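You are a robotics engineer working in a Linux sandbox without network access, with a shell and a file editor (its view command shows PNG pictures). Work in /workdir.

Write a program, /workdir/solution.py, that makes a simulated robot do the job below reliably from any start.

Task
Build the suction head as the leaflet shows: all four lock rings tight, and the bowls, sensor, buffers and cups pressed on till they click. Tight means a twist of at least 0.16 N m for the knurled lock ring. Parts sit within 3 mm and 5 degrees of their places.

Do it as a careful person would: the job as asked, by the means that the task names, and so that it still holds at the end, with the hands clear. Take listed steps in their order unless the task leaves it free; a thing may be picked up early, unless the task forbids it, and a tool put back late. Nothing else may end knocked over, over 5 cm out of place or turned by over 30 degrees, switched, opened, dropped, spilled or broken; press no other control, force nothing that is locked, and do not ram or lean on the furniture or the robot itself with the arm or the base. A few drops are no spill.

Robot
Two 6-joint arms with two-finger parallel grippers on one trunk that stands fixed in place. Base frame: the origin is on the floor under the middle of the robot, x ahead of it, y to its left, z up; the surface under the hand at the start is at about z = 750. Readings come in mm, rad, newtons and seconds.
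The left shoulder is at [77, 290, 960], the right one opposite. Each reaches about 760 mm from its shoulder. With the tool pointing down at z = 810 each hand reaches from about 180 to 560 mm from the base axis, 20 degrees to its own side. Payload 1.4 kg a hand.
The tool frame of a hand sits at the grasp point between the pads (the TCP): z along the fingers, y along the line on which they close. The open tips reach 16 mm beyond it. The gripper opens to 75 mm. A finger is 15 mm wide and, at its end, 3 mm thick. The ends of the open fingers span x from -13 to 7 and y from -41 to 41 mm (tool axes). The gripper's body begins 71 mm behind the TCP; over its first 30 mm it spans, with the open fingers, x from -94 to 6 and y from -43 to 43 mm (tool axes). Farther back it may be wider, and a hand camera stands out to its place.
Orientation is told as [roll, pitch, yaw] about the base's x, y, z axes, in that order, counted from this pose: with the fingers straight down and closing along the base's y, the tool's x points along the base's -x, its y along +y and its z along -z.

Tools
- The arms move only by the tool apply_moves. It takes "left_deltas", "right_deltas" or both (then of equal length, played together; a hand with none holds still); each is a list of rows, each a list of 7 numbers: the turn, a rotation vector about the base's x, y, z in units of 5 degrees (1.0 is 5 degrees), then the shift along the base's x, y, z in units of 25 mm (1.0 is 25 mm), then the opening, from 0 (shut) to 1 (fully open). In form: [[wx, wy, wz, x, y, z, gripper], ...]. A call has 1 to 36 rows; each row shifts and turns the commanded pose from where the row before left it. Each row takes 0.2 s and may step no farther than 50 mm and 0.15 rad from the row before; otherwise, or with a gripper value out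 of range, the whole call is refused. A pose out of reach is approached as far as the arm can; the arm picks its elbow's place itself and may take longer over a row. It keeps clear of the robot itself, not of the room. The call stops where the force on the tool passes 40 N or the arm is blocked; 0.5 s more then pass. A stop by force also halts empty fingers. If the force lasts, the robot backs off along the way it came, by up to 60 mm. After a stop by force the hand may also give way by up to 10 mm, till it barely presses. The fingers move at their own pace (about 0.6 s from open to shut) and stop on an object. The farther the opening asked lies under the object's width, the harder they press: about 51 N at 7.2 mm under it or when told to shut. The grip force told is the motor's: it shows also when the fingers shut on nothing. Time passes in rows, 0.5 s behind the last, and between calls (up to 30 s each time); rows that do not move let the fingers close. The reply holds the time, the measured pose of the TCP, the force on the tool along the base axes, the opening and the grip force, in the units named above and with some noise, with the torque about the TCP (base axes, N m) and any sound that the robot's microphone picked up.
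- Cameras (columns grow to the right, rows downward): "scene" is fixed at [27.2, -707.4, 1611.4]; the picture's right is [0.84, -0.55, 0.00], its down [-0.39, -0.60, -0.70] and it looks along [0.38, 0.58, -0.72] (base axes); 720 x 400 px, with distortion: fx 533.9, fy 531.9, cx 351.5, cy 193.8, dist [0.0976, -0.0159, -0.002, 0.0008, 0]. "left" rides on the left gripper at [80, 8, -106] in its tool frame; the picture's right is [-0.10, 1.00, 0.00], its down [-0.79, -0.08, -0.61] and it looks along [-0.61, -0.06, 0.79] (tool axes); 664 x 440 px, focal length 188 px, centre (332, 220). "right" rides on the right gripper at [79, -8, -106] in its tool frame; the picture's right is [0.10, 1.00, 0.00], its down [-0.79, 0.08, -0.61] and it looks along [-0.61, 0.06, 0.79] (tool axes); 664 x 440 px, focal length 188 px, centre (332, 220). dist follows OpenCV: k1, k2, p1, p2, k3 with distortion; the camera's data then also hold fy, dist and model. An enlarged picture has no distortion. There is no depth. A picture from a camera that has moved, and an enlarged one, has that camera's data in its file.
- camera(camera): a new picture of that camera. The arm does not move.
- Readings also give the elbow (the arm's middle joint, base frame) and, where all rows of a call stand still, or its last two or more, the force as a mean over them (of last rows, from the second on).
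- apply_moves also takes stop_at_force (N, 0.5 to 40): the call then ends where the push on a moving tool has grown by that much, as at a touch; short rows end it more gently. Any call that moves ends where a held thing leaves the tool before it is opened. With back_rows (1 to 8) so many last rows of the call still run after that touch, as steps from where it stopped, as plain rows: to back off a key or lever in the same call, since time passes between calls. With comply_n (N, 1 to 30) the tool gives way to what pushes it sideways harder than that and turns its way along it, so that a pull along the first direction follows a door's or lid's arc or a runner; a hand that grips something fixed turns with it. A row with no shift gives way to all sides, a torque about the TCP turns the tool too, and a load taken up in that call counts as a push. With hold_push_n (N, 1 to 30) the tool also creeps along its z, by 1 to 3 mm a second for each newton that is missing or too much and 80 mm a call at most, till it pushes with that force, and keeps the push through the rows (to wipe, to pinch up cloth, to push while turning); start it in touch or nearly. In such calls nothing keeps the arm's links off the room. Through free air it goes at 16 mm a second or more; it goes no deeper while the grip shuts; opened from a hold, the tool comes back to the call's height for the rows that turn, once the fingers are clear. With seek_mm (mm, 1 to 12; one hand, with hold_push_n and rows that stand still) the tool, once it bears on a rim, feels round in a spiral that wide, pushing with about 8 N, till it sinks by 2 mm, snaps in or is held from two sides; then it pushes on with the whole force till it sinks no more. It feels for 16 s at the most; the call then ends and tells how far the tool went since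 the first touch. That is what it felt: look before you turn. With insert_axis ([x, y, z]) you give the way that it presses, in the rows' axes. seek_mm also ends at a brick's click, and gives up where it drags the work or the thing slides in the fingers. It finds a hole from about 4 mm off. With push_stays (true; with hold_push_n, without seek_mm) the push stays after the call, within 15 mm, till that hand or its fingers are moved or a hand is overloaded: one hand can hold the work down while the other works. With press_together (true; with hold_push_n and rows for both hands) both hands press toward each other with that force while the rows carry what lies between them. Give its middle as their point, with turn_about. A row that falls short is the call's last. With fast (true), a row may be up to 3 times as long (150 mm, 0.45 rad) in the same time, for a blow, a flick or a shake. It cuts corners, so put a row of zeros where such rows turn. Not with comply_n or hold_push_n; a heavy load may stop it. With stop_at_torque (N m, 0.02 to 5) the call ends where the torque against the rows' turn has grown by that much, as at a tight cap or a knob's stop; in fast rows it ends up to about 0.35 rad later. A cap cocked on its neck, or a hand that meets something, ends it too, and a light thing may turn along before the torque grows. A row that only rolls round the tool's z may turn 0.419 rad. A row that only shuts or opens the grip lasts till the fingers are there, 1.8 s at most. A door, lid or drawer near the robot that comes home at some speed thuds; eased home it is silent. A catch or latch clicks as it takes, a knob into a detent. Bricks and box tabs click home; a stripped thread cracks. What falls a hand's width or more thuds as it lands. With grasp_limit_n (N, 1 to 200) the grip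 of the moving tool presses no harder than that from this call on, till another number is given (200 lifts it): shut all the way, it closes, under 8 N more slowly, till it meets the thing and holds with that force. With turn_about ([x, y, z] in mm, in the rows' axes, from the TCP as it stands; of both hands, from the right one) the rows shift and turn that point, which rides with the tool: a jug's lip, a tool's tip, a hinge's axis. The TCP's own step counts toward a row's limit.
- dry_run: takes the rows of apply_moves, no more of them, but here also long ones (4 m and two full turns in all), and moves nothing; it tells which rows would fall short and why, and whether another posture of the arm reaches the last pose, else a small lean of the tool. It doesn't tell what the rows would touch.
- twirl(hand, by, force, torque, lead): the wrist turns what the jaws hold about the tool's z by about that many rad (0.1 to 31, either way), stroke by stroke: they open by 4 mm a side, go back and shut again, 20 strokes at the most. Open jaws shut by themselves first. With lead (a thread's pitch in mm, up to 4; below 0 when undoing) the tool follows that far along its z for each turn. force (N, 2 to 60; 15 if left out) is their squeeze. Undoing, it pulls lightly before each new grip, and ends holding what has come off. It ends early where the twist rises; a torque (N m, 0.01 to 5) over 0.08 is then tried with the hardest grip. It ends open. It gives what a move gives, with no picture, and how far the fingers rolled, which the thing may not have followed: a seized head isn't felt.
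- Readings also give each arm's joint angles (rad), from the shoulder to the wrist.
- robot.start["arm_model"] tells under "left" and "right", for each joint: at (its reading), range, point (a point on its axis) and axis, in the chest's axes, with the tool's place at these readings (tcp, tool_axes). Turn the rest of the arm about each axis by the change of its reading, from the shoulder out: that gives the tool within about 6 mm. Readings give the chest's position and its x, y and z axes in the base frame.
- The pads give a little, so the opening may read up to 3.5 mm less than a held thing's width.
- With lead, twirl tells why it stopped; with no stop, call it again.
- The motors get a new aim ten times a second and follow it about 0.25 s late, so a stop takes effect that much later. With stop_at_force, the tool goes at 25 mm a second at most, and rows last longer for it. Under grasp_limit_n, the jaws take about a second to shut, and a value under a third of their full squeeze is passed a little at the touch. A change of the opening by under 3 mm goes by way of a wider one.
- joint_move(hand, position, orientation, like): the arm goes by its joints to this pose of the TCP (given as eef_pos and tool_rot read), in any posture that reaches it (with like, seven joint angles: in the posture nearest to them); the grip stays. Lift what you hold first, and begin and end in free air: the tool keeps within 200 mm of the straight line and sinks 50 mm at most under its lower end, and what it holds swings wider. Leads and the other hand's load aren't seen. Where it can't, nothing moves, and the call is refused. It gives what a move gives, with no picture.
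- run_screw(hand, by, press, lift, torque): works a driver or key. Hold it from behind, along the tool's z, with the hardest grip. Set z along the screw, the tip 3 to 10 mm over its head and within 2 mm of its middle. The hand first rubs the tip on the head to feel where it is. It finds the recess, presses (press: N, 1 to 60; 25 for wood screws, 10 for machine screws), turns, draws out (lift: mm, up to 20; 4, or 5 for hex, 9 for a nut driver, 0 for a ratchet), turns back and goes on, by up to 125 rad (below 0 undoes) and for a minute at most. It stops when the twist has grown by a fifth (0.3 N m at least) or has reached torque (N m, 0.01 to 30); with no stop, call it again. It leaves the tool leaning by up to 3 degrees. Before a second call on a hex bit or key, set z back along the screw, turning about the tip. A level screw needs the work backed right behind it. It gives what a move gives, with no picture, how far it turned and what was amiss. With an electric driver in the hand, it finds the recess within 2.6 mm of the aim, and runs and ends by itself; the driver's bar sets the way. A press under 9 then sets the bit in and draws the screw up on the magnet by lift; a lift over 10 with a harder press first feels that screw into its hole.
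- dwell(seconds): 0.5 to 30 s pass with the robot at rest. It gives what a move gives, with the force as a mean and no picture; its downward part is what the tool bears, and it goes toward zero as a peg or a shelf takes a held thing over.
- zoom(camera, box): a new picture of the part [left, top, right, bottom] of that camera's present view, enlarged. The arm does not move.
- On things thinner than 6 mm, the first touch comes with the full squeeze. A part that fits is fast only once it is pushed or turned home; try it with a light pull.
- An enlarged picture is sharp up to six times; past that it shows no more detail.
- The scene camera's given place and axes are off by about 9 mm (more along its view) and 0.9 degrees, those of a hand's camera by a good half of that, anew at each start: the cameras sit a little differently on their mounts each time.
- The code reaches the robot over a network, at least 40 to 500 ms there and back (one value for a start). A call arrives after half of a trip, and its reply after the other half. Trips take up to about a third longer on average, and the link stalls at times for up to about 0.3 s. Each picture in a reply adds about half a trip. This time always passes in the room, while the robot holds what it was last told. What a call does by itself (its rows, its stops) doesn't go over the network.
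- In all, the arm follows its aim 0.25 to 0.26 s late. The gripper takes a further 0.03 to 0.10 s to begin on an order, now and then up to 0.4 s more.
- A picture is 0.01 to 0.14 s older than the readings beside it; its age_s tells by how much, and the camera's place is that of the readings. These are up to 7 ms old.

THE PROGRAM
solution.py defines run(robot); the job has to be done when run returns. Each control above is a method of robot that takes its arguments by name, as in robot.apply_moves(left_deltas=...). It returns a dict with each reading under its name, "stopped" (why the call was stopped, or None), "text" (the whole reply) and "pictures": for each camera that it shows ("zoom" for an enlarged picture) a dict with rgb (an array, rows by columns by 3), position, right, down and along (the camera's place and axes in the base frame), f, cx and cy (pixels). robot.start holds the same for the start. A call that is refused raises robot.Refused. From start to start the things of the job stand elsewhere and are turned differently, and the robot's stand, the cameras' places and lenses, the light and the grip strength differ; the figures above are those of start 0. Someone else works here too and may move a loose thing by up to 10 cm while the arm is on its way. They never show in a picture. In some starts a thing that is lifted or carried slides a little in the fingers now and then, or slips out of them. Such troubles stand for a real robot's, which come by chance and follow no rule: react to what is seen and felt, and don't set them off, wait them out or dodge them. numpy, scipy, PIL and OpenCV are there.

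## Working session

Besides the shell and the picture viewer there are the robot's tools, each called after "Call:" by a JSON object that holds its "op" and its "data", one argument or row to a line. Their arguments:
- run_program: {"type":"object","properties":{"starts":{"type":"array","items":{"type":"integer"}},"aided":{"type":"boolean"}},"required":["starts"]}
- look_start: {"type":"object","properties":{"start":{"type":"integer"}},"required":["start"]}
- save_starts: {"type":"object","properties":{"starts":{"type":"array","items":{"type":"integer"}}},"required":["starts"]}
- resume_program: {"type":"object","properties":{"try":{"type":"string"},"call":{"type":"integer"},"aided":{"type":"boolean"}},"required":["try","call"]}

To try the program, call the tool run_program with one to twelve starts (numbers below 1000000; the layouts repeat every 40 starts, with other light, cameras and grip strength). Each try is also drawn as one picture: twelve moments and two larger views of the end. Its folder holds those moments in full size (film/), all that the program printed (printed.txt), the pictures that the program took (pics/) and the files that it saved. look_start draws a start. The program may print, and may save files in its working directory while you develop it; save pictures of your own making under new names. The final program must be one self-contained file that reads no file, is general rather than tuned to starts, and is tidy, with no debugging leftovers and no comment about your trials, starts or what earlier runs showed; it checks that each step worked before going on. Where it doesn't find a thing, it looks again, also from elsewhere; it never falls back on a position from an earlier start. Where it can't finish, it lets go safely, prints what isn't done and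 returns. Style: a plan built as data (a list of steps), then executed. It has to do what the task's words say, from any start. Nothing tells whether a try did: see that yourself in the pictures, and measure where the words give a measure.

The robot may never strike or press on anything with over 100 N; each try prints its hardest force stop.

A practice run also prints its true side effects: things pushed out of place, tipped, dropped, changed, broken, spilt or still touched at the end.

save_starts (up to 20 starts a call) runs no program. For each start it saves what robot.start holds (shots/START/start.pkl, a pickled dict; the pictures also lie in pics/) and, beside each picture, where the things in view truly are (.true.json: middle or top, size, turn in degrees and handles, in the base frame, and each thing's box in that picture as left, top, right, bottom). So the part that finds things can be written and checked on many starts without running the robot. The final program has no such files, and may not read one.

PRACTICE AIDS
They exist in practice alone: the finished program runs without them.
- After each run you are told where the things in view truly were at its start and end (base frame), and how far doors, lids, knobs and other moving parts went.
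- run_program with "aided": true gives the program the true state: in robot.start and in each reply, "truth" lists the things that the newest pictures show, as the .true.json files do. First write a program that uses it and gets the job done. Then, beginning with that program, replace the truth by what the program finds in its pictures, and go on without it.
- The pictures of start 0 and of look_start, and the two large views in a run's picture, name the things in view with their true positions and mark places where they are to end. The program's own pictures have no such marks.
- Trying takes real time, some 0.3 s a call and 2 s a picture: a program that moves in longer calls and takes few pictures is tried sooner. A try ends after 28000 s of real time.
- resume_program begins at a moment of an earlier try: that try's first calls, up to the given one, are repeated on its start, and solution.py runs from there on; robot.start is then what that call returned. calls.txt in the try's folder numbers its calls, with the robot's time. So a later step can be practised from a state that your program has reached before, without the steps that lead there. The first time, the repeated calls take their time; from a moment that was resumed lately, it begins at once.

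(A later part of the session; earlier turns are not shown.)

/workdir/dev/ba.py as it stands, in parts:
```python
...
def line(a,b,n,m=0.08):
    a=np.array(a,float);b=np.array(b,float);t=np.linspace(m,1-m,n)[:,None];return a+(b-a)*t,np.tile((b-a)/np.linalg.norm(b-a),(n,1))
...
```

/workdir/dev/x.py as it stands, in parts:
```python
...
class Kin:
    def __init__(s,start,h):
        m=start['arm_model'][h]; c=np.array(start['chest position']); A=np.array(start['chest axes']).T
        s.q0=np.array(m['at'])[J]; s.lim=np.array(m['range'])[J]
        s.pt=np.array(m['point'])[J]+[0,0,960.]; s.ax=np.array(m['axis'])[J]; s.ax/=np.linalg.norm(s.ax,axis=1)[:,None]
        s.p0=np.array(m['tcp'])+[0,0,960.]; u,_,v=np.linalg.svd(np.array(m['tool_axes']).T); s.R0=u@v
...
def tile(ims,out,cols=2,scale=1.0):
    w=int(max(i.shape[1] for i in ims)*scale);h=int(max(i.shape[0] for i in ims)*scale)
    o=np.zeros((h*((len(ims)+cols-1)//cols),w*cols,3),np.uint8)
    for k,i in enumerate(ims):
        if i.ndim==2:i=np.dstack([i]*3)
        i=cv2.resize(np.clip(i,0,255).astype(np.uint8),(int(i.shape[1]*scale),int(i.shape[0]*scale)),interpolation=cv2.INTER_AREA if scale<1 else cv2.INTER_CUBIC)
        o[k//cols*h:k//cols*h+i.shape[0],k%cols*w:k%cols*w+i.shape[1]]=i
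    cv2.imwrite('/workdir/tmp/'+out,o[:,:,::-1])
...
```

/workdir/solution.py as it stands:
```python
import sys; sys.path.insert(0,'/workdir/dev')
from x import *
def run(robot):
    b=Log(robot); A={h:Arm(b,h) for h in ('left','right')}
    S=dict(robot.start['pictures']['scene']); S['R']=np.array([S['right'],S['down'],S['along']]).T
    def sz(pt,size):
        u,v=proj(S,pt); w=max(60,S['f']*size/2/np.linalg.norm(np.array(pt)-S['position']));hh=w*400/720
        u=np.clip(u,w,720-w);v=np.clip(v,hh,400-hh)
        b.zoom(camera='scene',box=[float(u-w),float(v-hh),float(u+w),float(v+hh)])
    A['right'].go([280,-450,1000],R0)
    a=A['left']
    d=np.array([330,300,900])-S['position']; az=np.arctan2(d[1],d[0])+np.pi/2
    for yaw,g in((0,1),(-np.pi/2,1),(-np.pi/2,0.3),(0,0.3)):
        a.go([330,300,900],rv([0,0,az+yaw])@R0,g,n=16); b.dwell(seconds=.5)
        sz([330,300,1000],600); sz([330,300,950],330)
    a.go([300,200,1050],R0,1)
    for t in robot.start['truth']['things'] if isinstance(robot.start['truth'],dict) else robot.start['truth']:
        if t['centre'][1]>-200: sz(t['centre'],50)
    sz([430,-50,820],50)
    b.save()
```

```bash
mkdir -p /workdir/src && cd /workdir/src && cat > a_head.py <<'EOF'
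"""Build the suction head as the leaflet shows.

All places are kept in the mat's frame: the origin lies on the mat under the
middle of the base plate, x points toward the leaflet, y to the left, z up.
Lengths are in mm, angles in rad.  Poses are 4 x 4 matrices.
"""
from dataclasses import dataclass, field

import cv2
import numpy as np
from scipy.spatial.transform import Rotation

cv2.setNumThreads(1)

X, Y, Z = np.eye(3)
DEG = np.pi / 180
TOOL_DOWN = np.diag([-1.0, 1.0, -1.0])


class Trouble(Exception):
    """A step did not work and has to be tried anew."""


# ---------------------------------------------------------------- geometry

def turn(vector):
    return Rotation.from_rotvec(vector).as_matrix()


def turn_vector(matrix):
    return Rotation.from_matrix(matrix).as_rotvec()


def unit(v):
    return v / np.maximum(np.linalg.norm(v, axis=-1, keepdims=True), 1e-9)


def angle_between(a, b):
    return np.arccos(np.clip(np.sum(a * b, axis=-1), -1, 1))


def pose_of(rotation=np.eye(3), place=(0, 0, 0)):
    rotation, place = np.asarray(rotation, float), np.asarray(place, float)
    pose = np.zeros(np.broadcast_shapes(rotation.shape[:-2], place.shape[:-1]) + (4, 4))
    pose[..., :3, :3], pose[..., :3, 3], pose[..., 3, 3] = rotation, place, 1
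    return pose


def inverse(pose):
    back = np.swapaxes(pose[..., :3, :3], -1, -2)
    return pose_of(back, -(back @ pose[..., :3, 3:])[..., 0])


def carry(pose, points):
    """Points (n, 3) of a frame, in the frame that holds the pose (or each of the poses)."""
    return np.asarray(points, float) @ np.swapaxes(pose[..., :3, :3], -1, -2) + (
        pose[..., None, :3, 3] if pose.ndim > 2 else pose[:3, 3])


def shifted(pose, shift):
    return pose_of(pose[..., :3, :3], pose[..., :3, 3] + shift)


def nudged(pose, step):
    """The pose shifted by step[:3] and turned about its own origin by step[3:]."""
    return pose_of(turn(step[3:]) @ pose[:3, :3], pose[:3, 3] + step[:3])


def step_between(start, end):
    return np.r_[end[:3, 3] - start[:3, 3], turn_vector(end[:3, :3] @ start[:3, :3].T)]


def frame_along(axis):
    """A rotation whose z is the axis."""
    side = unit(np.cross(axis, X if abs(axis[0]) < 0.8 else Y))
    return np.column_stack([np.cross(side, axis), side, axis])


def level(azimuth):
    """Level unit vectors at these azimuths."""
    return np.stack([np.cos(azimuth), np.sin(azimuth), np.zeros(np.shape(azimuth))], -1)


def camera_pose(shot):
    axes = np.column_stack([shot["right"], shot["down"], shot["along"]])
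    return pose_of(Rotation.from_matrix(axes).as_matrix(), shot["position"])


EOF
cat > b_model.py <<'EOF'
# ---------------------------------------------------------------- the kit

MAT_HEIGHT = 762.0
TABLE_Z = -12.0
PLATE_Z = 33.4
MAT = np.array([[-200.0, -400.0, TABLE_Z], [90.0, 400.0, 0.0]])
PLATE = np.array([[-60.0, -120.0, PLATE_Z - 18], [60.0, 120.0, PLATE_Z]])
BAR = np.array([[-163.0, -76.0, 0.0], [-131.0, 76.0, 16.0]])
STEMS = [(38.0, 95.0), (38.0, -95.0), (-38.0, 95.0), (-38.0, -95.0)]
STEM_HEIGHT = 64.0
SEATS = [(30.0, 31.0), (30.0, -31.0)]
SENSOR_HOLE = (-34.0, 0.0)
BUFFER_HOLES = [(-34.0, 46.0), (-34.0, -46.0)]
BAR_HOLES = [(-147.0, 60.0), (-147.0, 0.0), (-147.0, -60.0)]
PINS = [(3, 358), (3, 303), (3, 248), (3, 192), (-147, 277), (-147, 218),
        (-78, -198), (-78, -274), (10, -350)]


def finger_corners(opening, side):
    """Corners of one finger's hull in the tool frame."""
    outline = [(7, 16, 3), (-9, 16, 3), (7, -10, 8), (-36, -10, 8), (7, -55, 23), (-84, -55, 23),
               (7, -71, 23), (-98, -62, 23), (-98, -71, 23)]
    return np.array([(x, side * (opening / 2 + y), z) for x, z, thick in outline for y in (0, thick)])


EOF
cat > c_view.py <<'EOF'
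# ---------------------------------------------------------------- pictures

class View:
    """A picture with its camera's pose in the mat's frame."""

    def __init__(self, shot, pose):
        self.rgb, self.f, self.pose = shot["rgb"], shot["f"], pose
        self.middle = np.array([shot["cx"], shot["cy"]]) - 0.5
        self.size = np.array(self.rgb.shape[1::-1])
        self.image = cv2.GaussianBlur(self.rgb.astype(np.float32), (0, 0), 0.7)
        self.hidden = np.zeros(self.rgb.shape[:2], np.uint8)

    @property
    def eye(self):
        return self.pose[:3, 3]

    def project(self, points, pose=None):
        """Pixels of points; those behind the camera land far outside."""
        pose = self.pose if pose is None else pose
        local = (points - pose[:3, 3]) @ pose[:3, :3]
        pixels = self.middle + self.f * local[..., :2] / np.maximum(local[..., 2:], 5)
        return np.where(local[..., 2:] > 5, np.clip(pixels, -2e4, 2e4), -2e4)

    def rays(self, pixels):
        flat = (np.asarray(pixels) - self.middle) / self.f
        return np.concatenate([flat, np.ones(flat.shape[:-1] + (1,))], -1) @ self.pose[:3, :3].T

    def on_level(self, pixels, z):
        rays = self.rays(pixels)
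        return self.eye + rays * ((z - self.eye[2]) / np.minimum(rays[..., 2:], -1e-3))

    def sample(self, image, pixels, outside=0):
        flat = pixels.reshape(len(pixels), -1, 2).astype(np.float32)
        values = cv2.remap(image, flat, None, cv2.INTER_LINEAR,
                           borderMode=cv2.BORDER_CONSTANT, borderValue=outside)
        return values.reshape(pixels.shape[:-1] + image.shape[2:])

    def shows(self, pixels, border=3):
        inside = ((pixels >= border) & (pixels < self.size - border - 1)).all(-1)
        cells = np.clip(pixels, 0, self.size - 1).astype(int)
        return inside & (self.hidden[cells[..., 1], cells[..., 0]] == 0)

    def paint(self, mask, points, value=1, grow=0, pose=None):
        """Fill the hull of the points' image in a mask."""
        pixels = self.project(points, pose)
        if (pixels > -2e4).all():
            hull = cv2.convexHull(np.round(pixels).astype(np.int32))
            cv2.fillConvexPoly(mask, hull, value)
            if grow:
                cv2.polylines(mask, [hull], True, value, 2 * grow)

    def normals(self, points, tangents):
        """Pixels of outline points, and the unit normals of the outline there."""
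        pixels = self.project(points)
        along = unit(self.project(points + 0.1 * tangents) - pixels)
        return pixels, np.stack([-along[:, 1], along[:, 0]], -1)

    def edges(self, points, tangents, reach, image=None):
        """Look across an outline for the picture's edges.

        Gives the offset of each edge in pixels, its strength, and how the
        outline point's pixel moves across the edge with the point.
        """
        image = self.image if image is None else image
        pixels, normals = self.normals(points, tangents)
        spacing = max(0.5, reach / 10)
        steps = np.arange(-int(reach / spacing) - 2, int(reach / spacing) + 3) * spacing
        along = np.stack([normals[:, 1], -normals[:, 0]], -1)
        grid = (pixels[:, None, None] + normals[:, None, None] * steps[:, None, None]
                + along[:, None, None] * np.array([-1.5, 0, 1.5])[:, None])
        grid = np.clip(grid, 0, self.size - 1)
        profile = self.sample(image, grid).mean(2).reshape(len(points), len(steps), -1)
        slope = np.linalg.norm(profile[:, 2:] - profile[:, :-2], axis=2) / (2 * spacing)
        before, here, after = slope[:, :-2], slope[:, 1:-1], slope[:, 2:]
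        steps = steps[2:-2]
        peaks = (here > before) & (here >= after)
        best = np.argmax(peaks * here * np.exp(-0.8 * (steps / reach) ** 2), axis=1)
        rows = np.arange(len(points))
        a, b, c = before[rows, best], here[rows, best], after[rows, best]
        offsets = steps[best] + spacing * np.clip(0.5 * (a - c) / (a - 2 * b + c - 1e-6), -0.5, 0.5)
        strength = b * peaks.any(1) * self.shows(pixels)
        local = (points - self.eye) @ self.pose[:3, :3]
        depth = np.maximum(local[:, 2:], 5)
        pull = np.c_[normals, -(normals * local[:, :2]).sum(1, keepdims=True) / depth] * self.f / depth
        return offsets, strength, pull @ self.pose[:3, :3].T


def line_points(start, end, count, margin=0.06):
    start, end = np.asarray(start, float), np.asarray(end, float)
    shares = np.linspace(margin, 1 - margin, count)[:, None]
    return start + (end - start) * shares, np.tile(unit(end - start), (count, 1))


def arc_points(centre, radius, count, middle=0.0, half=np.pi):
    angles = middle + half * ((np.arange(count) + 0.5) * 2 / count - 1)
    return np.asarray(centre, float) + radius * level(angles), level(angles + np.pi / 2)


def joined(pieces):
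    return tuple(np.concatenate(column) for column in zip(*pieces))


def robust_solve(slopes, offsets, weights, scale, prior, gap):
    """The step that best meets the offsets and a prior (information, gap to its mean)."""
    step = np.zeros(slopes.shape[1])
    for widen in (3.0, 2.0, 1.4, 1.0, 1.0):
        trust = weights / (1 + ((offsets - slopes @ step) / (scale * widen)) ** 2) ** 2
        information = slopes.T @ (slopes * trust[:, None])
        step = np.linalg.solve(information + prior, slopes.T @ (trust * offsets) + prior @ gap)
    return step, information


def crosses_box(points, eye, box):
    """Whether the box stands between each point and the eye."""
    rays = eye - points
    ends = (box[:, None] - points) / np.where(np.abs(rays) < 1e-9, 1e-9, rays)
    return np.maximum(ends.min(0).max(1), 0.004) < np.minimum(ends.max(0).min(1), 1)


def box_outline(box, eye, spacing, foot):
    """The top edges of a box; with foot, the bottom edges of the sides that face the eye."""
    pieces = []
    for axis in (0, 1):
        for end, outward in ((0, -1), (1, 1)):
            start, stop = box[0].copy(), box[1].copy()
            start[axis] = stop[axis] = box[end, axis]
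            facing = (eye[axis] - start[axis]) * outward > 0
            start[2] = stop[2] = box[0 if foot and facing else 1, 2]
            length = np.linalg.norm(stop - start)
            pieces.append(line_points(start, stop, int(length / spacing), 4 / length))
    return pieces


def fixture_outline(eye, fine):
    """Points and tangents on the edges of the mat, the plate and the bar."""
    pieces = (box_outline(MAT, eye, 12, True) + box_outline(PLATE, eye, 5, False)
              + box_outline(BAR, eye, 8, False))
    if fine:
        pieces += [arc_points((*hole, PLATE_Z), 5.0, 8) for hole in BUFFER_HOLES]
        pieces.append(arc_points((*SENSOR_HOLE, PLATE_Z), 7.0, 10))
        for x, y in SEATS:
            facing = np.arctan2(eye[1] - y, eye[0] - x)
            pieces.append(arc_points((x, y, PLATE_Z), 12.85, 8, facing, 1.3))
        for x, y in STEMS:
            facing = np.arctan2(eye[1] - y, eye[0] - x)
            half = np.arccos(min(1.0, 4 / np.hypot(eye[0] - x, eye[1] - y)))
            for across in level(facing + np.array([-half, half])):
                for radius, low, high in ((3.9, 4, 30), (2.95, 50, 61)):
                    foot = np.array([x, y, PLATE_Z]) + radius * across
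                    pieces.append(line_points(foot + low * Z, foot + high * Z, 4))
    points, tangents = joined(pieces)
    clear = ~crosses_box(points, eye, PLATE + [[0.5], [-0.5]])
    return points[clear], tangents[clear]


def blueness(rgb):
    """How blue each pixel is against its brightness: about 0.3 on the mat, 0 on grey."""
    rgb = rgb.astype(np.float32)
    return (rgb[..., 2] - rgb[..., 0]) / (rgb[..., 2] + rgb[..., 0] + 25)


def mat_evidence(rgb):
    """1 where a pixel is as blue as the mat, -1 where it is light and not blue, else near 0."""
    rgb = cv2.GaussianBlur(rgb.astype(np.float32), (0, 0), 1.0)
    blue = np.clip((blueness(rgb) - 0.14) / 0.05, -1, 1)
    light = np.clip(rgb.max(-1) / 60 - 0.9, 0.1, 1)
    return np.where(blue > 0, blue, blue * light).astype(np.float32)


def mat_pattern(spacing):
    """Points in the mat's frame, with 1 where they are blue and -1 where they are not."""
    x, y = np.meshgrid(np.arange(MAT[0, 0] - 40, MAT[1, 0] + 40, spacing) + spacing / 2,
                       np.arange(MAT[0, 1] - 60, MAT[1, 1] + 60, spacing) + spacing / 2)
    points = np.c_[x.ravel(), y.ravel(), np.zeros(x.size)]
    signs = -np.ones(len(points))
    for box, sign in ((MAT, 1), (PLATE, -1), (BAR, -1)):
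        inside = ((points[:, :2] > box[0, :2]) & (points[:, :2] < box[1, :2])).all(1)
        signs[inside], points[inside, 2] = sign, box[1, 2]
    return points, signs


def find_mat(shots):
    """The mat's rough pose in the robot's base frame, from its blue in several pictures."""
    cell, low = 8.0, np.array([-300.0, -1100.0])
    x, y = np.meshgrid(np.arange(190), np.arange(275))
    ground = np.stack([low[0] + x * cell, low[1] + y * cell, np.full(x.shape, MAT_HEIGHT)], -1)
    evidence = np.zeros(x.shape, np.float32)
    for shot in shots:
        view = View(shot, camera_pose(shot))
        seen = view.sample(mat_evidence(view.rgb), view.project(ground))
        evidence += np.where(seen > 0, seen, 0.5 * seen) * (ground[..., 0] > 60)
    points, signs = mat_pattern(cell / 2)
    best = (-np.inf, None)
    for yaw in np.arange(-70, 71, 2) * DEG:
        cells = np.round(points @ turn(yaw * Z).T / cell).astype(int) + 70
        pattern = np.zeros((141, 141), np.float32)
        np.add.at(pattern, (cells[:, 1], cells[:, 0]), signs)
        _, score, _, at = cv2.minMaxLoc(cv2.filter2D(evidence, -1, pattern, borderType=cv2.BORDER_CONSTANT))
        if score > best[0]:
            best = (score, pose_of(turn(yaw * Z), [*(low + np.array(at) * cell), MAT_HEIGHT]))
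    return best[1]


def align_roughly(view, spread):
    """Bring a view near its true pose by the mat's blue; spread is the pose's covariance."""
    evidence = mat_evidence(view.rgb) * (view.hidden == 0)
    points, signs = mat_pattern(14.0)
    generator = np.random.default_rng(0)
    root, mean = np.linalg.cholesky(spread), np.zeros(6)
    scatter = 1.3 * np.eye(6)
    for blur in (5, 5, 4, 3, 3, 2, 2, 1.5, 1.5):
        tries = mean + generator.standard_normal((200, 6)) @ scatter.T
        steps = tries @ root.T
        poses = pose_of(turn(steps[:, 3:]) @ view.pose[:3, :3], view.eye + steps[:, :3])
        local = carry(inverse(poses), points)
        pixels = view.middle + view.f * local[..., :2] / np.maximum(local[..., 2:], 5)
        seen = view.sample(cv2.GaussianBlur(evidence, (0, 0), blur), pixels)
        scores = (seen @ signs - 0.5 * np.abs(seen).sum(1)) - 2 * (tries ** 2).sum(1)
        elite = tries[np.argsort(-scores)[:25]]
        scatter = np.linalg.cholesky(0.7 * np.cov(elite.T) + 0.3 * scatter @ scatter.T)
        mean = elite.mean(0)
    view.pose = nudged(view.pose, root @ mean)


def align_to_fixture(view, expected, spread, reaches):
    """Fit a view's pose to the fixture's edges.

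    Gives the information gained on the pose, and the share of the edges in
    sight that were found.
    """
    prior = np.linalg.inv(spread)
    for reach in reaches:
        points, tangents = fixture_outline(view.eye, reach < 5)
        offsets, strength, pull = view.edges(points, tangents, reach)
        slopes = np.c_[-pull, np.cross(pull, points - view.eye)]
        scale = max(0.5, reach / 5)
        weights = np.clip(strength / 4 - 0.5, 0, 1) / (1.5 * scale) ** 2
        step, information = robust_solve(slopes, offsets, weights, scale, prior,
                                         step_between(view.pose, expected))
        view.pose = nudged(view.pose, step)
    found = (np.abs(offsets - slopes @ step) < 0.8) & (strength > 2.5)
    return information, found.sum() / max(view.shows(view.project(points)).sum(), 25)


EOF
cat > d_arm.py <<'EOF'
# ---------------------------------------------------------------- the arms

class Chain:
    """An arm's nominal kinematics in the robot's base frame."""

    JOINTS = [0, 1, 3, 4, 5, 6]
    SQUARE = np.array([0, 0, 1, 1, 1, 0]) * np.pi / 2

    def __init__(self, start, hand):
        model = start["arm_model"][hand]
        chest = np.round(start["chest position"], 0)
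        self.limits = np.array(model["range"])[self.JOINTS]
        self.zero = np.array(model["at"])[self.JOINTS]
        self.points = np.array(model["point"])[self.JOINTS] + chest
        self.axes = unit(np.array(model["axis"])[self.JOINTS])
        axes = Rotation.from_matrix(np.array(model["tool_axes"]).T).as_matrix()
        self.tool = pose_of(axes, np.array(model["tcp"]) + chest)
        tool, self.points, axes = self.forward(self.SQUARE)
        self.points[:, 1] = self.points[0, 1]
        self.zero, self.axes = self.SQUARE, np.round(axes)
        self.tool = pose_of(TOOL_DOWN, [tool[0, 3], self.points[0, 1], tool[2, 3]])

    def forward(self, joints):
        """The tool's pose, and a point on each joint's axis with that axis."""
        joints = np.asarray(joints)
        link = pose_of(place=np.zeros(joints.shape[:-1] + (3,)))
        turns = turn(((joints - self.zero)[..., None] * self.axes).reshape(-1, 3))
        turns = turns.reshape(joints.shape + (3, 3))
        moves = pose_of(turns, self.points - (turns @ self.points[:, :, None])[..., 0])
        points, axes = [], []
        for index in range(6):
            points.append(link[..., :3, :3] @ self.points[index] + link[..., :3, 3])
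            axes.append(link[..., :3, :3] @ self.axes[index])
            link = link @ moves[..., index, :, :]
        return link @ self.tool, np.stack(points, -2), np.stack(axes, -2)

    def solve(self, poses):
        """Joint angles for tool poses, elbow up; NaN where the arm is too short."""
        foot = self.points[0]
        wrist = np.array([self.points[5, 0], foot[1], self.points[4, 2]])
        _, shoulder, elbow, knuckle = (self.points[:4, 0] - foot[0]) + 1j * self.points[:4, 2]
        rotation = poses[..., :3, :3] @ TOOL_DOWN
        centre = poses[..., :3, 3] - rotation @ (self.tool[:3, 3] - wrist)
        out = centre - foot
        swing = np.arctan2(out[..., 1], out[..., 0])
        rest = turn(-swing[..., None] * Z) @ rotation
        pitch = np.arctan2(rest[..., 0, 2], rest[..., 2, 2])
        lean = -np.arcsin(np.clip(rest[..., 1, 2], -1, 1))
        roll = np.arctan2(rest[..., 1, 0], rest[..., 1, 1])
        drop = wrist[0] - foot[0] + 1j * wrist[2] - knuckle
        span = (np.hypot(out[..., 0], out[..., 1]) + 1j * centre[..., 2]
                - drop * np.exp(-1j * pitch) - shoulder)
        upper, fore = elbow - shoulder, knuckle - elbow
        cosine = (abs(span) ** 2 - abs(upper) ** 2 - abs(fore) ** 2) / (2 * abs(upper * fore))
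        bend = np.arccos(np.where(np.abs(cosine) < 1, cosine, np.nan)) + np.angle(fore / upper)
        lift = -np.angle(span / (upper + fore * np.exp(-1j * np.nan_to_num(bend))))
        signs = self.axes.sum(1)
        return self.SQUARE + signs * np.stack([swing, lift, bend, pitch - lift - bend, lean, roll], -1)

    def torques(self, tool, points, axes):
        """The arm's weight on each joint in N m, roughly."""
        centres = np.array([points[0], (points[1] + points[2]) / 2, (points[2] + points[3]) / 2,
                            points[4], points[5], carry(tool, [-10, 0, -105])])
        newtons = np.array([0, 12.8, 9.8, 4.4, 3.9, 7.4])
        moments = np.cumsum((centres * newtons[:, None])[::-1], 0)[::-1]
        levers = moments - np.cumsum(newtons[::-1])[::-1, None] * points
        return (axes * np.cross(levers, -Z)).sum(1) / 1000


class Calibration:
    """Where an arm's tool and camera truly are for its readings, learnt from pictures.

    A Kalman filter holds the foot's pose in the mat's frame, each joint's offset,
    sag under weight and play, and the camera's pose on its mount.
    """

    FOOT, OFFSET, SAG, PLAY, MOUNT = (slice(6 * n, 6 * n + 6) for n in range(5))
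    WOBBLE = np.diag([0.3] * 3 + [0.0015] * 3) ** 2

    def __init__(self, chain, mount, base):
        self.chain, self.nominal_mount, self.nominal_base = chain, mount, base
        self.state = np.zeros(30)
        self.state[self.SAG] = [0, 0.0008, 0.001, 0.008, 0.018, 0.02]
        self.state[self.PLAY] = [-0.0028, -0.0008, -0.0003, -0.0004, -0.001, -0.001]
        self.spread = np.diag([25, 25, 10, 0.015, 0.015, 0.04,
                               0.01, 0.015, 0.02, 0.04, 0.03, 0.04,
                               1e-5, 0.001, 0.002, 0.004, 0.007, 0.01,
                               0.0012, 0.0007, 0.0005, 0.0005, 0.0007, 0.0007,
                               4, 2.5, 5, 0.007, 0.007, 0.007]) ** 2
        self.local = np.zeros(6)

    @property
    def base(self):
        """The robot's base frame in the mat's frame, as this arm's foot has it."""
        foot = pose_of(place=self.chain.points[0])
        return nudged(self.nominal_base @ foot, self.state[self.FOOT]) @ inverse(foot)

    @property
    def mount(self):
        return nudged(self.nominal_mount, self.state[self.MOUNT])

    def errors(self, joints, sides):
        torques = self.chain.torques(*self.chain.forward(joints))
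        return self.state[self.OFFSET] + self.state[self.SAG] * torques + self.state[self.PLAY] * sides

    def tool(self, joints, sides):
        """The tool's true pose for joint readings; sides tells where each joint came from."""
        pose = self.base @ self.chain.forward(joints + self.errors(joints, sides))[0]
        return nudged(pose, self.local)

    def joints(self, pose, sides=0):
        """The joint readings at which the tool truly has this pose."""
        true = self.chain.solve(inverse(self.base) @ nudged(pose, -self.local))
        if np.isnan(true).any():
            raise Trouble("a place is out of reach")
        return true - self.errors(true - self.state[self.OFFSET], sides)

    def rough_joints(self, poses):
        return self.chain.solve(inverse(self.base) @ poses) - self.state[self.OFFSET]

    def camera(self, joints, sides):
        """The camera's expected pose and how it moves with the filter's state."""
        base = self.base
        torques = self.chain.torques(*self.chain.forward(joints))
        tool, points, axes = self.chain.forward(joints + self.errors(joints, sides))
        tool, points, axes = base @ tool, carry(base, points), axes @ base[:3, :3].T
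        pose = tool @ self.mount
        by_joint = np.r_[np.cross(axes, pose[:3, 3] - points).T, axes.T]
        by_foot = np.eye(6)
        by_foot[:3, 3:] = np.cross(np.eye(3), pose[:3, 3] - points[0]).T
        by_mount = np.kron(np.eye(2), tool[:3, :3])
        return pose, np.c_[by_foot, by_joint, by_joint * torques, by_joint * sides, by_mount]

    def learn(self, slopes, noise, step, information):
        """Take in a fit that moved a quantity by step; slopes ties it to the state."""
        total = slopes @ self.spread @ slopes.T + noise
        shared = self.spread @ slopes.T
        self.state = self.state + shared @ np.linalg.solve(total, step)
        gained = np.linalg.solve(np.eye(len(step)) + information @ total, information)
        self.spread = self.spread - shared @ gained @ shared.T
        self.spread = (self.spread + self.spread.T) / 2 + np.diag(np.diag(self.spread)) * 1e-5

    def locate(self, view, joints, sides):
        """Set a view's pose by the fixture's edges in it, learn from it, and tell if they were found."""
        expected, slopes = self.camera(joints, sides)
        spread = slopes @ self.spread @ slopes.T + self.WOBBLE
        across = np.c_[np.eye(3) / 200, np.cross(np.eye(3), expected[:3, 2]).T]
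        doubt = view.f * np.sqrt(np.linalg.eigvalsh(across @ spread @ across.T)[-1])
        view.pose = expected
        if doubt > 14:
            align_roughly(view, spread)
        reaches = [r for r in (14, 10, 7) if r < 2.5 * doubt] + [4.5, 3, 2]
        information, share = align_to_fixture(view, expected, spread, reaches)
        step = step_between(expected, view.pose)
        self.local = np.zeros(6)
        view.share, view.chi, view.doubt, view.step = share, step @ np.linalg.solve(spread, step), doubt, step  # DEV
        if share < (0.5 if doubt > 5 else 0.3) or step @ np.linalg.solve(spread, step) > 60:
            view.pose = expected
            return False
        self.learn(slopes, self.WOBBLE, step, information)
        self.local = step_between(self.tool(joints, sides), view.pose @ inverse(self.mount))
        return True


class Arm:
    """One arm, moved in the mat's frame with its joints' friction made up for."""

    FULL_OPENING = 75.0
    FRICTION = np.array([0.0055, 0.013, 0.013, 0.008, 0.006, 0.006])

    def __init__(self, robot, hand, mat):
        self.robot, self.hand = robot, hand
        self.side = 1 if hand == "left" else -1
        self.chain = Chain(robot.start, hand)
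        self.reading = self.chain.zero
        self.sides = np.zeros(6)
        self.take(robot.start)
        self.command = self.chain.forward(self.reading)[0]
        shot = robot.start["pictures"][hand]
        self.lens = {"f": shot["f"], "middle": np.array([shot["cx"], shot["cy"]]),
                     "size": np.array(shot["rgb"].shape[1::-1])}
        self.calibration = Calibration(self.chain, inverse(self.command) @ camera_pose(shot), inverse(mat))
        self.opening = self.FULL_OPENING
        self.lead = np.array([-self.FRICTION, self.FRICTION])

    def note(self, joints):
        self.sides = np.clip(self.sides + (joints - self.reading) / 0.003, -1, 1)
        self.reading = joints

    def take(self, reply):
        """Keep the readings of a reply."""
        rotation = Rotation.from_euler("xyz", reply[self.hand + "_tool_rot"]).as_matrix() @ TOOL_DOWN
        joints = self.chain.solve(pose_of(rotation, reply[self.hand + "_eef_pos"]))
        told = np.array(reply[self.hand + "_joint angles"])[Chain.JOINTS]
        self.note(joints if np.abs(joints - told).max() < 0.03 else told)
        self.width = reply[self.hand + "_gripper_width"]
        self.reply = reply
        return reply

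    @property
    def pose(self):
        return self.calibration.tool(self.reading, self.sides)

    def send(self, commands, **options):
        """Play rows through these commanded joint angles."""
        rows, last = [], self.command
        for pose in self.chain.forward(np.array(commands))[0]:
            step = step_between(last, pose)
            count = int(max(np.linalg.norm(step[:3]) / 48, np.linalg.norm(step[3:]) / 0.145)) + 1
            row = [*step[3:] / count / (5 * DEG), *step[:3] / count / 25, self.opening / self.FULL_OPENING]
            rows += [[float(value) for value in row]] * count
            last = pose
        for first in range(0, len(rows), 36):
            self.take(self.robot.apply_moves(**{self.hand + "_deltas": rows[first:first + 36]}, **options))
            if self.reply["stopped"]:
                self.command = self.chain.forward(self.reading)[0]
                return self.reply
        self.command = last
        return self.reply

    def follow(self, path, slack=0.0008, **options):
        """Go through joint readings, each joint led by as much as its friction holds it back."""
        commands, at = [], self.reading.copy()
        for joints in path:
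            way = np.sign(joints - at) * (np.abs(joints - at) > slack)
            at = np.where(way != 0, joints, at)
            lead = np.where(way > 0, self.lead[1], np.where(way < 0, self.lead[0], self.lead.mean(0)))
            commands.append(at + lead)
        if len(path) > 1:
            self.note(path[-2])
        self.send(commands, **options)
        return way, commands[-1]

    def picture(self, points=None, margin=0.0):
        """A view of these points, enlarged as far as they allow; the whole view without points."""
        if points is None:
            shot = self.robot.camera(camera=self.hand)["pictures"][self.hand]
        else:
            local = carry(inverse(self.pose @ self.calibration.mount), np.reshape(points, (-1, 3)))
            depth = np.maximum(local[:, 2:], 20)
            pixels = self.lens["middle"] + self.lens["f"] * local[:, :2] / depth
            room = self.lens["f"] * margin / depth
            size = self.lens["size"]
            low, high = np.clip((pixels - room).min(0), 0, size), np.clip((pixels + room).max(0), 0, size)
            half = size / 2 * np.clip(((high - low) / size).max(), 1 / 6, 0.99)
            middle = np.clip((low + high) / 2, half + 0.01, size - half - 0.01)
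            box = [float(value) for value in (*(middle - half), *(middle + half))]
            shot = self.robot.zoom(camera=self.hand, box=box)["pictures"]["zoom"]
        joints = self.chain.solve(camera_pose(shot) @ inverse(self.calibration.nominal_mount))
        if np.abs(joints - self.reading).max() < 0.05:
            self.note(joints)
        view = View(shot, self.pose @ self.calibration.mount)
        for side in (-1, 1):
            view.paint(view.hidden, finger_corners(self.width, side), 1, 3, self.calibration.mount)
        view.paint(view.hidden, np.array([(x, y, z) for x in (-94, 6) for y in (-45, 45) for z in (-68, -110)]),
                   1, 3, self.calibration.mount)
        return view

    def look(self, points=None, margin=0.0):
        """A picture whose pose is fitted to the fixture."""
        view = self.picture(points, margin)
        view.located = self.calibration.locate(view, self.reading, self.sides)
        return view


EOF
cat > ../dev/build.py <<'EOF'
"""build.py [tail.py]: join the sources into solution.py; with a tail, a development run"""
import sys,glob,re
src=''.join(open(f).read() for f in sorted(glob.glob('/workdir/src/[a-z]_*.py')))
open('/workdir/dev/lib.py','w').write(src)
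if len(sys.argv)>1:
    out=src+open('/workdir/dev/devlog.py').read()+open(sys.argv[1]).read()
else:
    out=''.join(l for l in src.splitlines(True) if not l.rstrip().endswith('# DEV')).rstrip()+'\n'
open('/workdir/solution.py','w').write(out)
EOF
cat > ../dev/devlog.py <<'EOF'

import pickle, sys, time, traceback
class Recorder:
    """logs every call to calls.pkl (a stream of pickles; pictures as png)"""
    def __init__(s, robot):
        s.r, s.start, s.Refused, s.n = robot, robot.start, robot.Refused, 0
        s.file = open('calls.pkl', 'wb'); s.put('start', {}, robot.start)
    def put(s, name, args, reply):
        reply = dict(reply)
        reply['pictures'] = {c: dict(p, rgb=cv2.imencode('.png', p['rgb'], [cv2.IMWRITE_PNG_COMPRESSION, 1])[1]) for c, p in reply.get('pictures', {}).items()}
        pickle.dump((name, args, reply), s.file); s.file.flush()
    def __getattr__(s, name):
        def call(**args):
            reply = getattr(s.r, name)(**args); s.n += 1; s.put(name, args, reply); return reply
        return call
np.set_printoptions(precision=2, suppress=True, linewidth=200)
def run(robot):
    global REC
    out = sys.stdout; sys.stdout = open('dev.txt', 'w', buffering=1); t = time.time(); REC = Recorder(robot); end = None
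    try: end = main(REC)
    except Exception:
        traceback.print_exc(file=sys.stdout); end = traceback.format_exc()[-300:]
    sys.stdout = out
    print('wall %.0f cpu %.0f' % (time.time() - t, time.process_time()), end or '')
EOF
cd ../dev; python3 build.py; cat > t1.py <<'EOF'
from lib import *
import pickle,json,time
from x import tile
np.set_printoptions(precision=1,suppress=True,linewidth=200)
ims=[];M={}
for s in range(20):
    st=pickle.load(open(f'/workdir/shots/{s}/start.pkl','rb'));t=time.time()
    mat=find_mat(st['pictures'].values());out=[]
    for h in('left','right'):
        class R: start=st; camera=lambda self,camera:{'pictures':st['pictures']}
        a=Arm(R(),h,mat);v=a.look();b=inverse(a.calibration.base);out.append(f"{v.located} {v.share:.2f} {v.chi:.0f} {step_between(mat,b)*[1,1,1,57,57,57]}")
        err=np.abs(a.chain.solve(a.chain.forward(a.reading)[0])-a.reading).max();assert err<1e-6,err
        assert np.abs(a.reading-np.array(st[h+'_joint angles'])[Chain.JOINTS]).max()<0.005
    print(s,mat[:2,3],round(np.degrees(np.arctan2(mat[1,0],mat[0,0]))),*out,round(time.time()-t,1));M[s]=mat
pickle.dump(M,open('/workdir/tmp/mats.pkl','wb'))
EOF
python3 t1.py
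```

```text
0 [ 556. -140.] 0 True 0.88 2 [-26.9  -3.9  -2.1  -0.1  -0.2  -0.6] True 0.80 3 [-16.1   9.4 -10.8  -0.4  -0.1   0.8] 0.6
1 [452. -92.] 0 True 0.94 3 [ 4.6  6.4 -3.5 -0.2  0.4  1.6] True 0.93 2 [ 8.6 -4.5  3.5  0.1  0.2 -0.8] 0.6
2 [ 444. -156.] 0 True 0.87 0 [ 2.6 12.   1.6  0.  -0.   0.6] True 0.87 1 [ 3.4  7.9 -1.1 -0.2  0.2  0.6] 0.6
3 [ 452. -188.] 0 True 0.90 4 [-18.4  -9.8  -5.7  -0.1  -0.1   0.1] True 0.86 1 [-11.9  -5.4  -4.2   0.1   0.    0.3] 0.6
4 [492. -84.] -2 True 0.81 1 [  0.2 -10.8  -8.1   0.2   0.1  -0.5] True 0.96 5 [ 15.5 -23.7  -9.4   0.2   0.7  -0.2] 0.6
5 [404.  12.] 0 True 0.87 2 [-18.9  -8.6  -6.8   0.2  -0.1  -1. ] True 0.81 1 [-4.5  0.6 -3.7 -0.1  0.2  0.2] 0.6
6 [ 412. -156.] 0 True 0.84 3 [-21.6   7.3  -3.1   0.2  -0.4  -0.7] True 0.86 3 [-18.3  15.2 -11.1  -0.2  -0.    0.7] 0.6
7 [ 396. -380.] -48 True 0.58 10 [ -0.1 -28.8 -21.6   0.1   0.4   1.3] True 0.96 2 [-17.3  -6.3   3.5   0.4  -0.2  -0.2] 0.6
8 [ 444. -108.] 0 True 0.89 4 [-4.9 18.1 -9.3 -0.4  0.3 -0.3] True 0.94 1 [-2.3 13.6 -0.2 -0.3 -0.1  0. ] 0.6
9 [ 388. -148.] -2 True 0.83 1 [-1.8 -2.7  2.9  0.1 -0.1  0.5] True 0.81 3 [ 9.4 -5.3 -4.3  0.3  0.5 -0. ] 0.6
10 [452. -36.] 0 True 0.87 5 [ 8.6 -1.7 -8.7  0.3  0.4  2.1] True 0.87 2 [ -5.  -11.    5.8   0.1   0.   -1. ] 0.6
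11 [556. -52.] 0 True 0.91 1 [-9.4  8.6 -2.8 -0.1 -0.1  0.8] True 0.93 0 [-13.4   1.2  -0.1  -0.1  -0.    0.3] 0.6
12 [460. -44.] 0 True 0.85 1 [-5.8  4.3 -5.6  0.   0.2  0.4] True 0.91 3 [-12.5  10.9   8.1  -0.1  -0.5   1.7] 0.7
13 [500. -84.] -2 True 0.92 1 [-12.5 -22.1  -4.    0.1   0.1  -0.8] True 0.96 2 [ -3.5 -13.5  -0.9   0.4   0.2   0.4] 0.7
14 [548. -44.] -2 True 0.90 2 [-8.  -7.2 -1.7  0.1  0.1  0.8] True 0.90 2 [ -6.7 -17.5  -4.5   0.4   0.3  -1. ] 0.7
15 [ 396. -116.] 0 True 0.85 3 [-16.7  18.9  -0.5  -0.3  -0.2  -0.1] True 0.77 5 [ 9.9 24.  -2.5 -0.6  0.1  0.6] 0.7
16 [444. -52.] -2 True 0.86 1 [-5.3  9.   0.5 -0.3  0.2  0.5] True 0.97 1 [11.1 -5.1 -6.  -0.1  0.3 -0.2] 0.6
17 [484.  -4.] -2 True 0.94 1 [ 1.7  4.  -8.6  0.2  0.1  0.1] True 0.95 2 [ 8.7  9.6 -2.1 -0.2  0.3  1.8] 0.6
18 [ 436. -148.] -2 True 0.91 7 [27.9  5.2 -1.2  0.1  0.6  0.7] True 0.94 1 [ 9.  -2.6 -2.3 -0.3 -0.1 -1. ] 0.6
19 [388. -44.] 0 True 0.90 2 [ 9.4 -0.6 -7.5 -0.1  0.5 -0.5] True 0.94 2 [ 5.1  1.4 -6.2 -0.4  0.2 -0.4] 0.6
```

```bash
cd /workdir/dev; cat > t2.py <<'EOF'
from lib import *
import pickle,json,time
from x import tile
np.set_printoptions(precision=1,suppress=True,linewidth=200)
M=pickle.load(open('/workdir/tmp/mats.pkl','rb'));ims=[];PT=np.full((330,600,3),255,np.uint8)
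col={'spring':(255,0,0),'filter':(0,160,0),'ring':(120,120,120),'cup':(0,0,0),'bowl':(0,0,255),'peg':(220,200,0)}
cv2.rectangle(PT,(100,int((350-90)/2)),(500,int((350+200)/2)),(0,0,255));cv2.rectangle(PT,(240,145),(360,205),(0,0,255))
for s in range(20):
    st=pickle.load(open(f'/workdir/shots/{s}/start.pkl','rb'));sh=dict(st['pictures']['scene'])
    K=np.array([[sh['f'],0,sh['cx']-.5],[0,sh['fy'],sh['cy']-.5],[0,0,1]]);K2=K.copy();K2[1,1]=sh['f'];sh['rgb']=cv2.undistort(sh['rgb'],K,sh['dist'],None,K2)
    v=View(sh,inverse(M[s])@camera_pose(sh));sp=np.diag([25,25,15,.02,.02,.03])**2;e=v.pose;align_roughly(v,sp);align_to_fixture(v,e,sp,[4,3,2])
    x,y=np.meshgrid(np.arange(420,-330,-3.),np.arange(600,-600,-3.),indexing='ij');G=np.stack([x,y,x*0-12],-1)
    o=v.sample(v.rgb,v.project(G))
    for a,b in(((112,220),(167,-190)),((-246,600),(-246,-600))): cv2.line(o,(int((600-a[1])/3),int((420-a[0])/3)),(int((600-b[1])/3),int((420-b[0])/3)),(255,0,0))
    if s in(0,1,4,5,7,8,11,13,14,15,17,19): ims.append(o)
    T={}
    for c in ['scene','left','right']:
        for t in json.load(open(f'/workdir/shots/{s}/pics/000_{c}.true.json'))['things']: T[tuple(t['centre'])]=t
    for c,t in T.items():
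        p=carry(inverse(M[s]),c);cv2.circle(PT,(int((600-p[1])/2),int((350-p[0])/2)),3 if not t['tilt'] else 5,col[t['name'].split()[-1]],-1 if not t['tilt'] else 1)
tile(ims,'a.png',4,1);tile([PT],'b.png',1,1.5)
EOF
python3 t2.py
```

```text
(no output)
```

View /workdir/tmp/a.png

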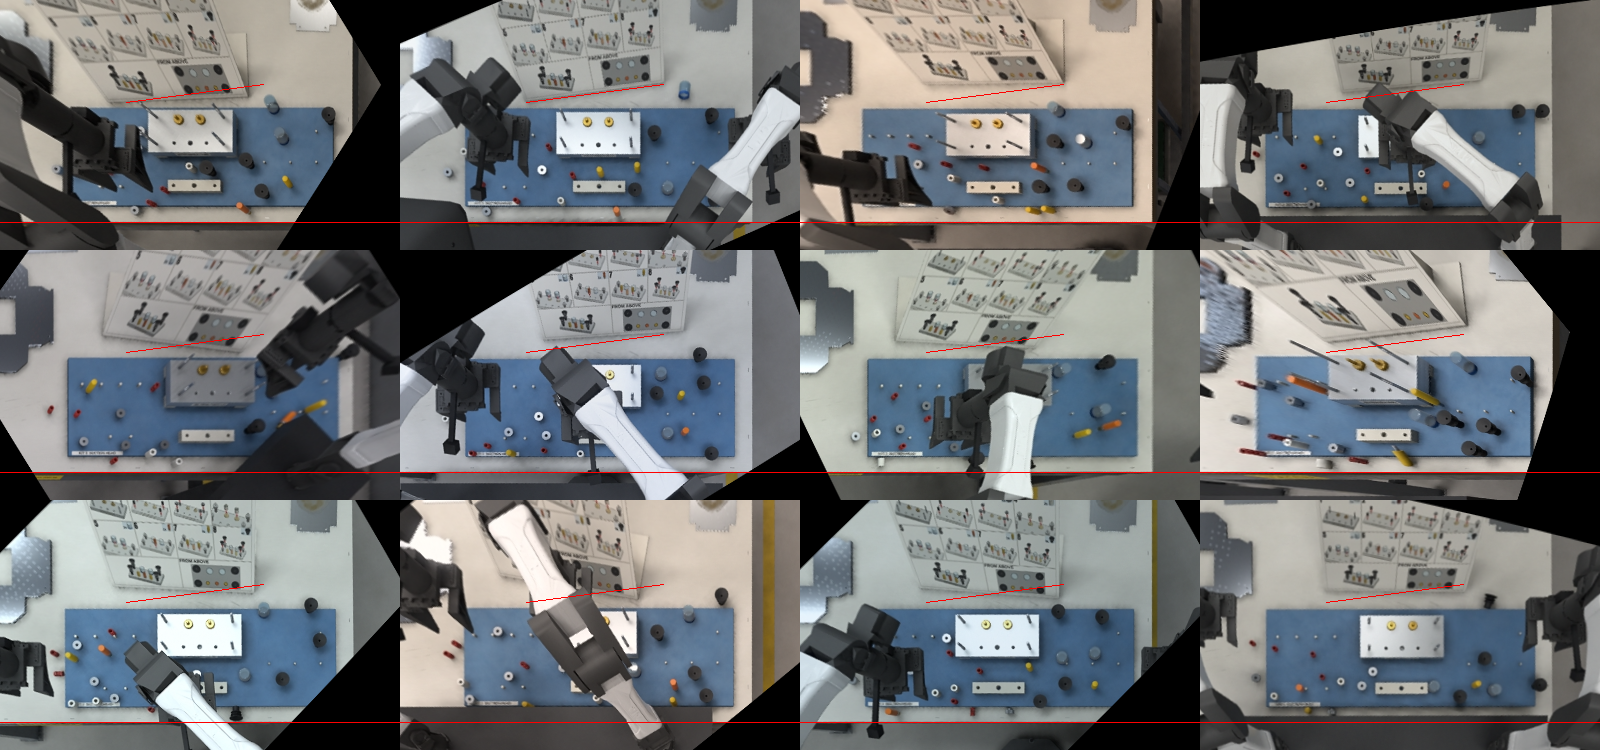

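View /workdir/tmp/b.png

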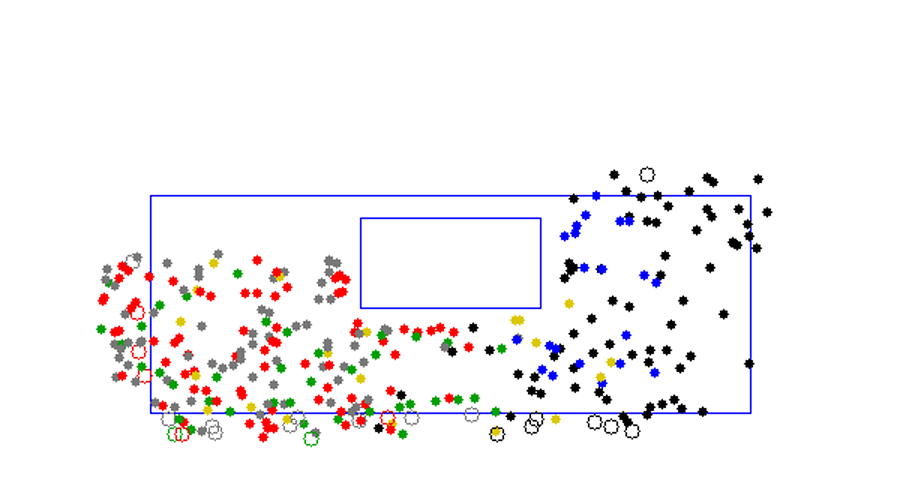

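```bash
cd /workdir/dev; cat > t3.py <<'EOF'
from lib import *
import pickle
from scipy.optimize import least_squares
np.set_printoptions(precision=1,suppress=True,linewidth=200)
M=pickle.load(open('/workdir/tmp/mats.pkl','rb'))
def sv(s):
    st=pickle.load(open(f'/workdir/shots/{s}/start.pkl','rb'));sh=dict(st['pictures']['scene'])
    K=np.array([[sh['f'],0,sh['cx']-.5],[0,sh['fy'],sh['cy']-.5],[0,0,1]]);K2=K.copy();K2[1,1]=sh['f']
    v=View(sh,camera_pose(sh));v.und=lambda p:cv2.undistortPoints(np.array([[p]],float),K,sh['dist'],P=K2)[0,0];return v
def tri(obs):
    A=np.zeros((3,3));b=np.zeros(3)
    for s,p in obs:
        v=sv(s);d=unit(v.rays(v.und(np.array(p)/1.2)));P=np.eye(3)-np.outer(d,d);A+=P;b+=P@v.eye
    return np.linalg.solve(A,b)
print('right front top',tri([(9,(372,358)),(13,(320,385)),(2,(330,367)),(19,(657,224)),(5,(694,343)),(4,(352,378))]))
print('right back top',tri([(9,(154,410)),(13,(23,450)),(2,(144,414)),(19,(693,342))]))
print('right front bottom',tri([(9,(373,413)),(13,(323,436)),(2,(329,403))]))
print('left front top',tri([(3,(531,356)),(10,(507,386)),(12,(485,343)),(5,(132,271)),(17,(147,198))]))
print('left back top',tri([(3,(792,381)),(10,(845,440)),(12,(815,385)),(5,(110,411)),(17,(10,294))]))
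print('left front bottom',tri([(3,(530,415)),(10,(503,456)),(12,(484,416))]))
for s,o in((3,[(197,158),(297,143),(371,252),(281,307)]),(12,[(47,100),(235,85),(311,244),(176,318)]),(2,[(521,92),(661,169),(573,319),(456,215)]),(13,[(583,74),(786,122),(675,315),(511,219)]),(9,[(603,61),(765,180),(618,348),(512,213)])):
    v=sv(s);uv=np.array([v.und(np.array(p)/1.2) for p in o])
    def f(x):
        T=pose_of(turn(x[2]*Z),[x[0],x[1],750]);up=np.array([np.cos(x[3]),0,np.sin(x[3])])*x[5]
        return (v.project(carry(T,[up+Y*x[4]/2,up-Y*x[4]/2,-Y*x[4]/2,Y*x[4]/2]))-uv).ravel()
    r=least_squares(f,[600,-50,0,1,420,297]);print(s,r.x*[1,1,57,57,1,1],np.abs(r.fun).max())
EOF
python3 t3.py
```

```text
right front top [ 163.6 -416.   860.6]
right back top [ -86.8 -422.5  846.8]
right front bottom [ 150.  -497.7  857.8]
left front top [158.5 438.  858.4]
left back top [-76.8 432.5 852.9]
left front bottom [166.8 434.2 789.1]
3 [ 587.9 -110.7   -6.4   56.9  368.8  298.7] 2.739709424349371
12 [593.7  41.7  -4.7  61.8 376.4 313.8] 2.3712907299039045
2 [ 592.4 -168.4    8.4   61.2  398.   302.8] 0.9765378766413164
13 [680.7 -92.    8.2  62.  410.9 306.3] 0.9920213424298936
9 [ 501.3 -158.7    3.6   62.7  404.7  308. ] 5.088388383441895
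```

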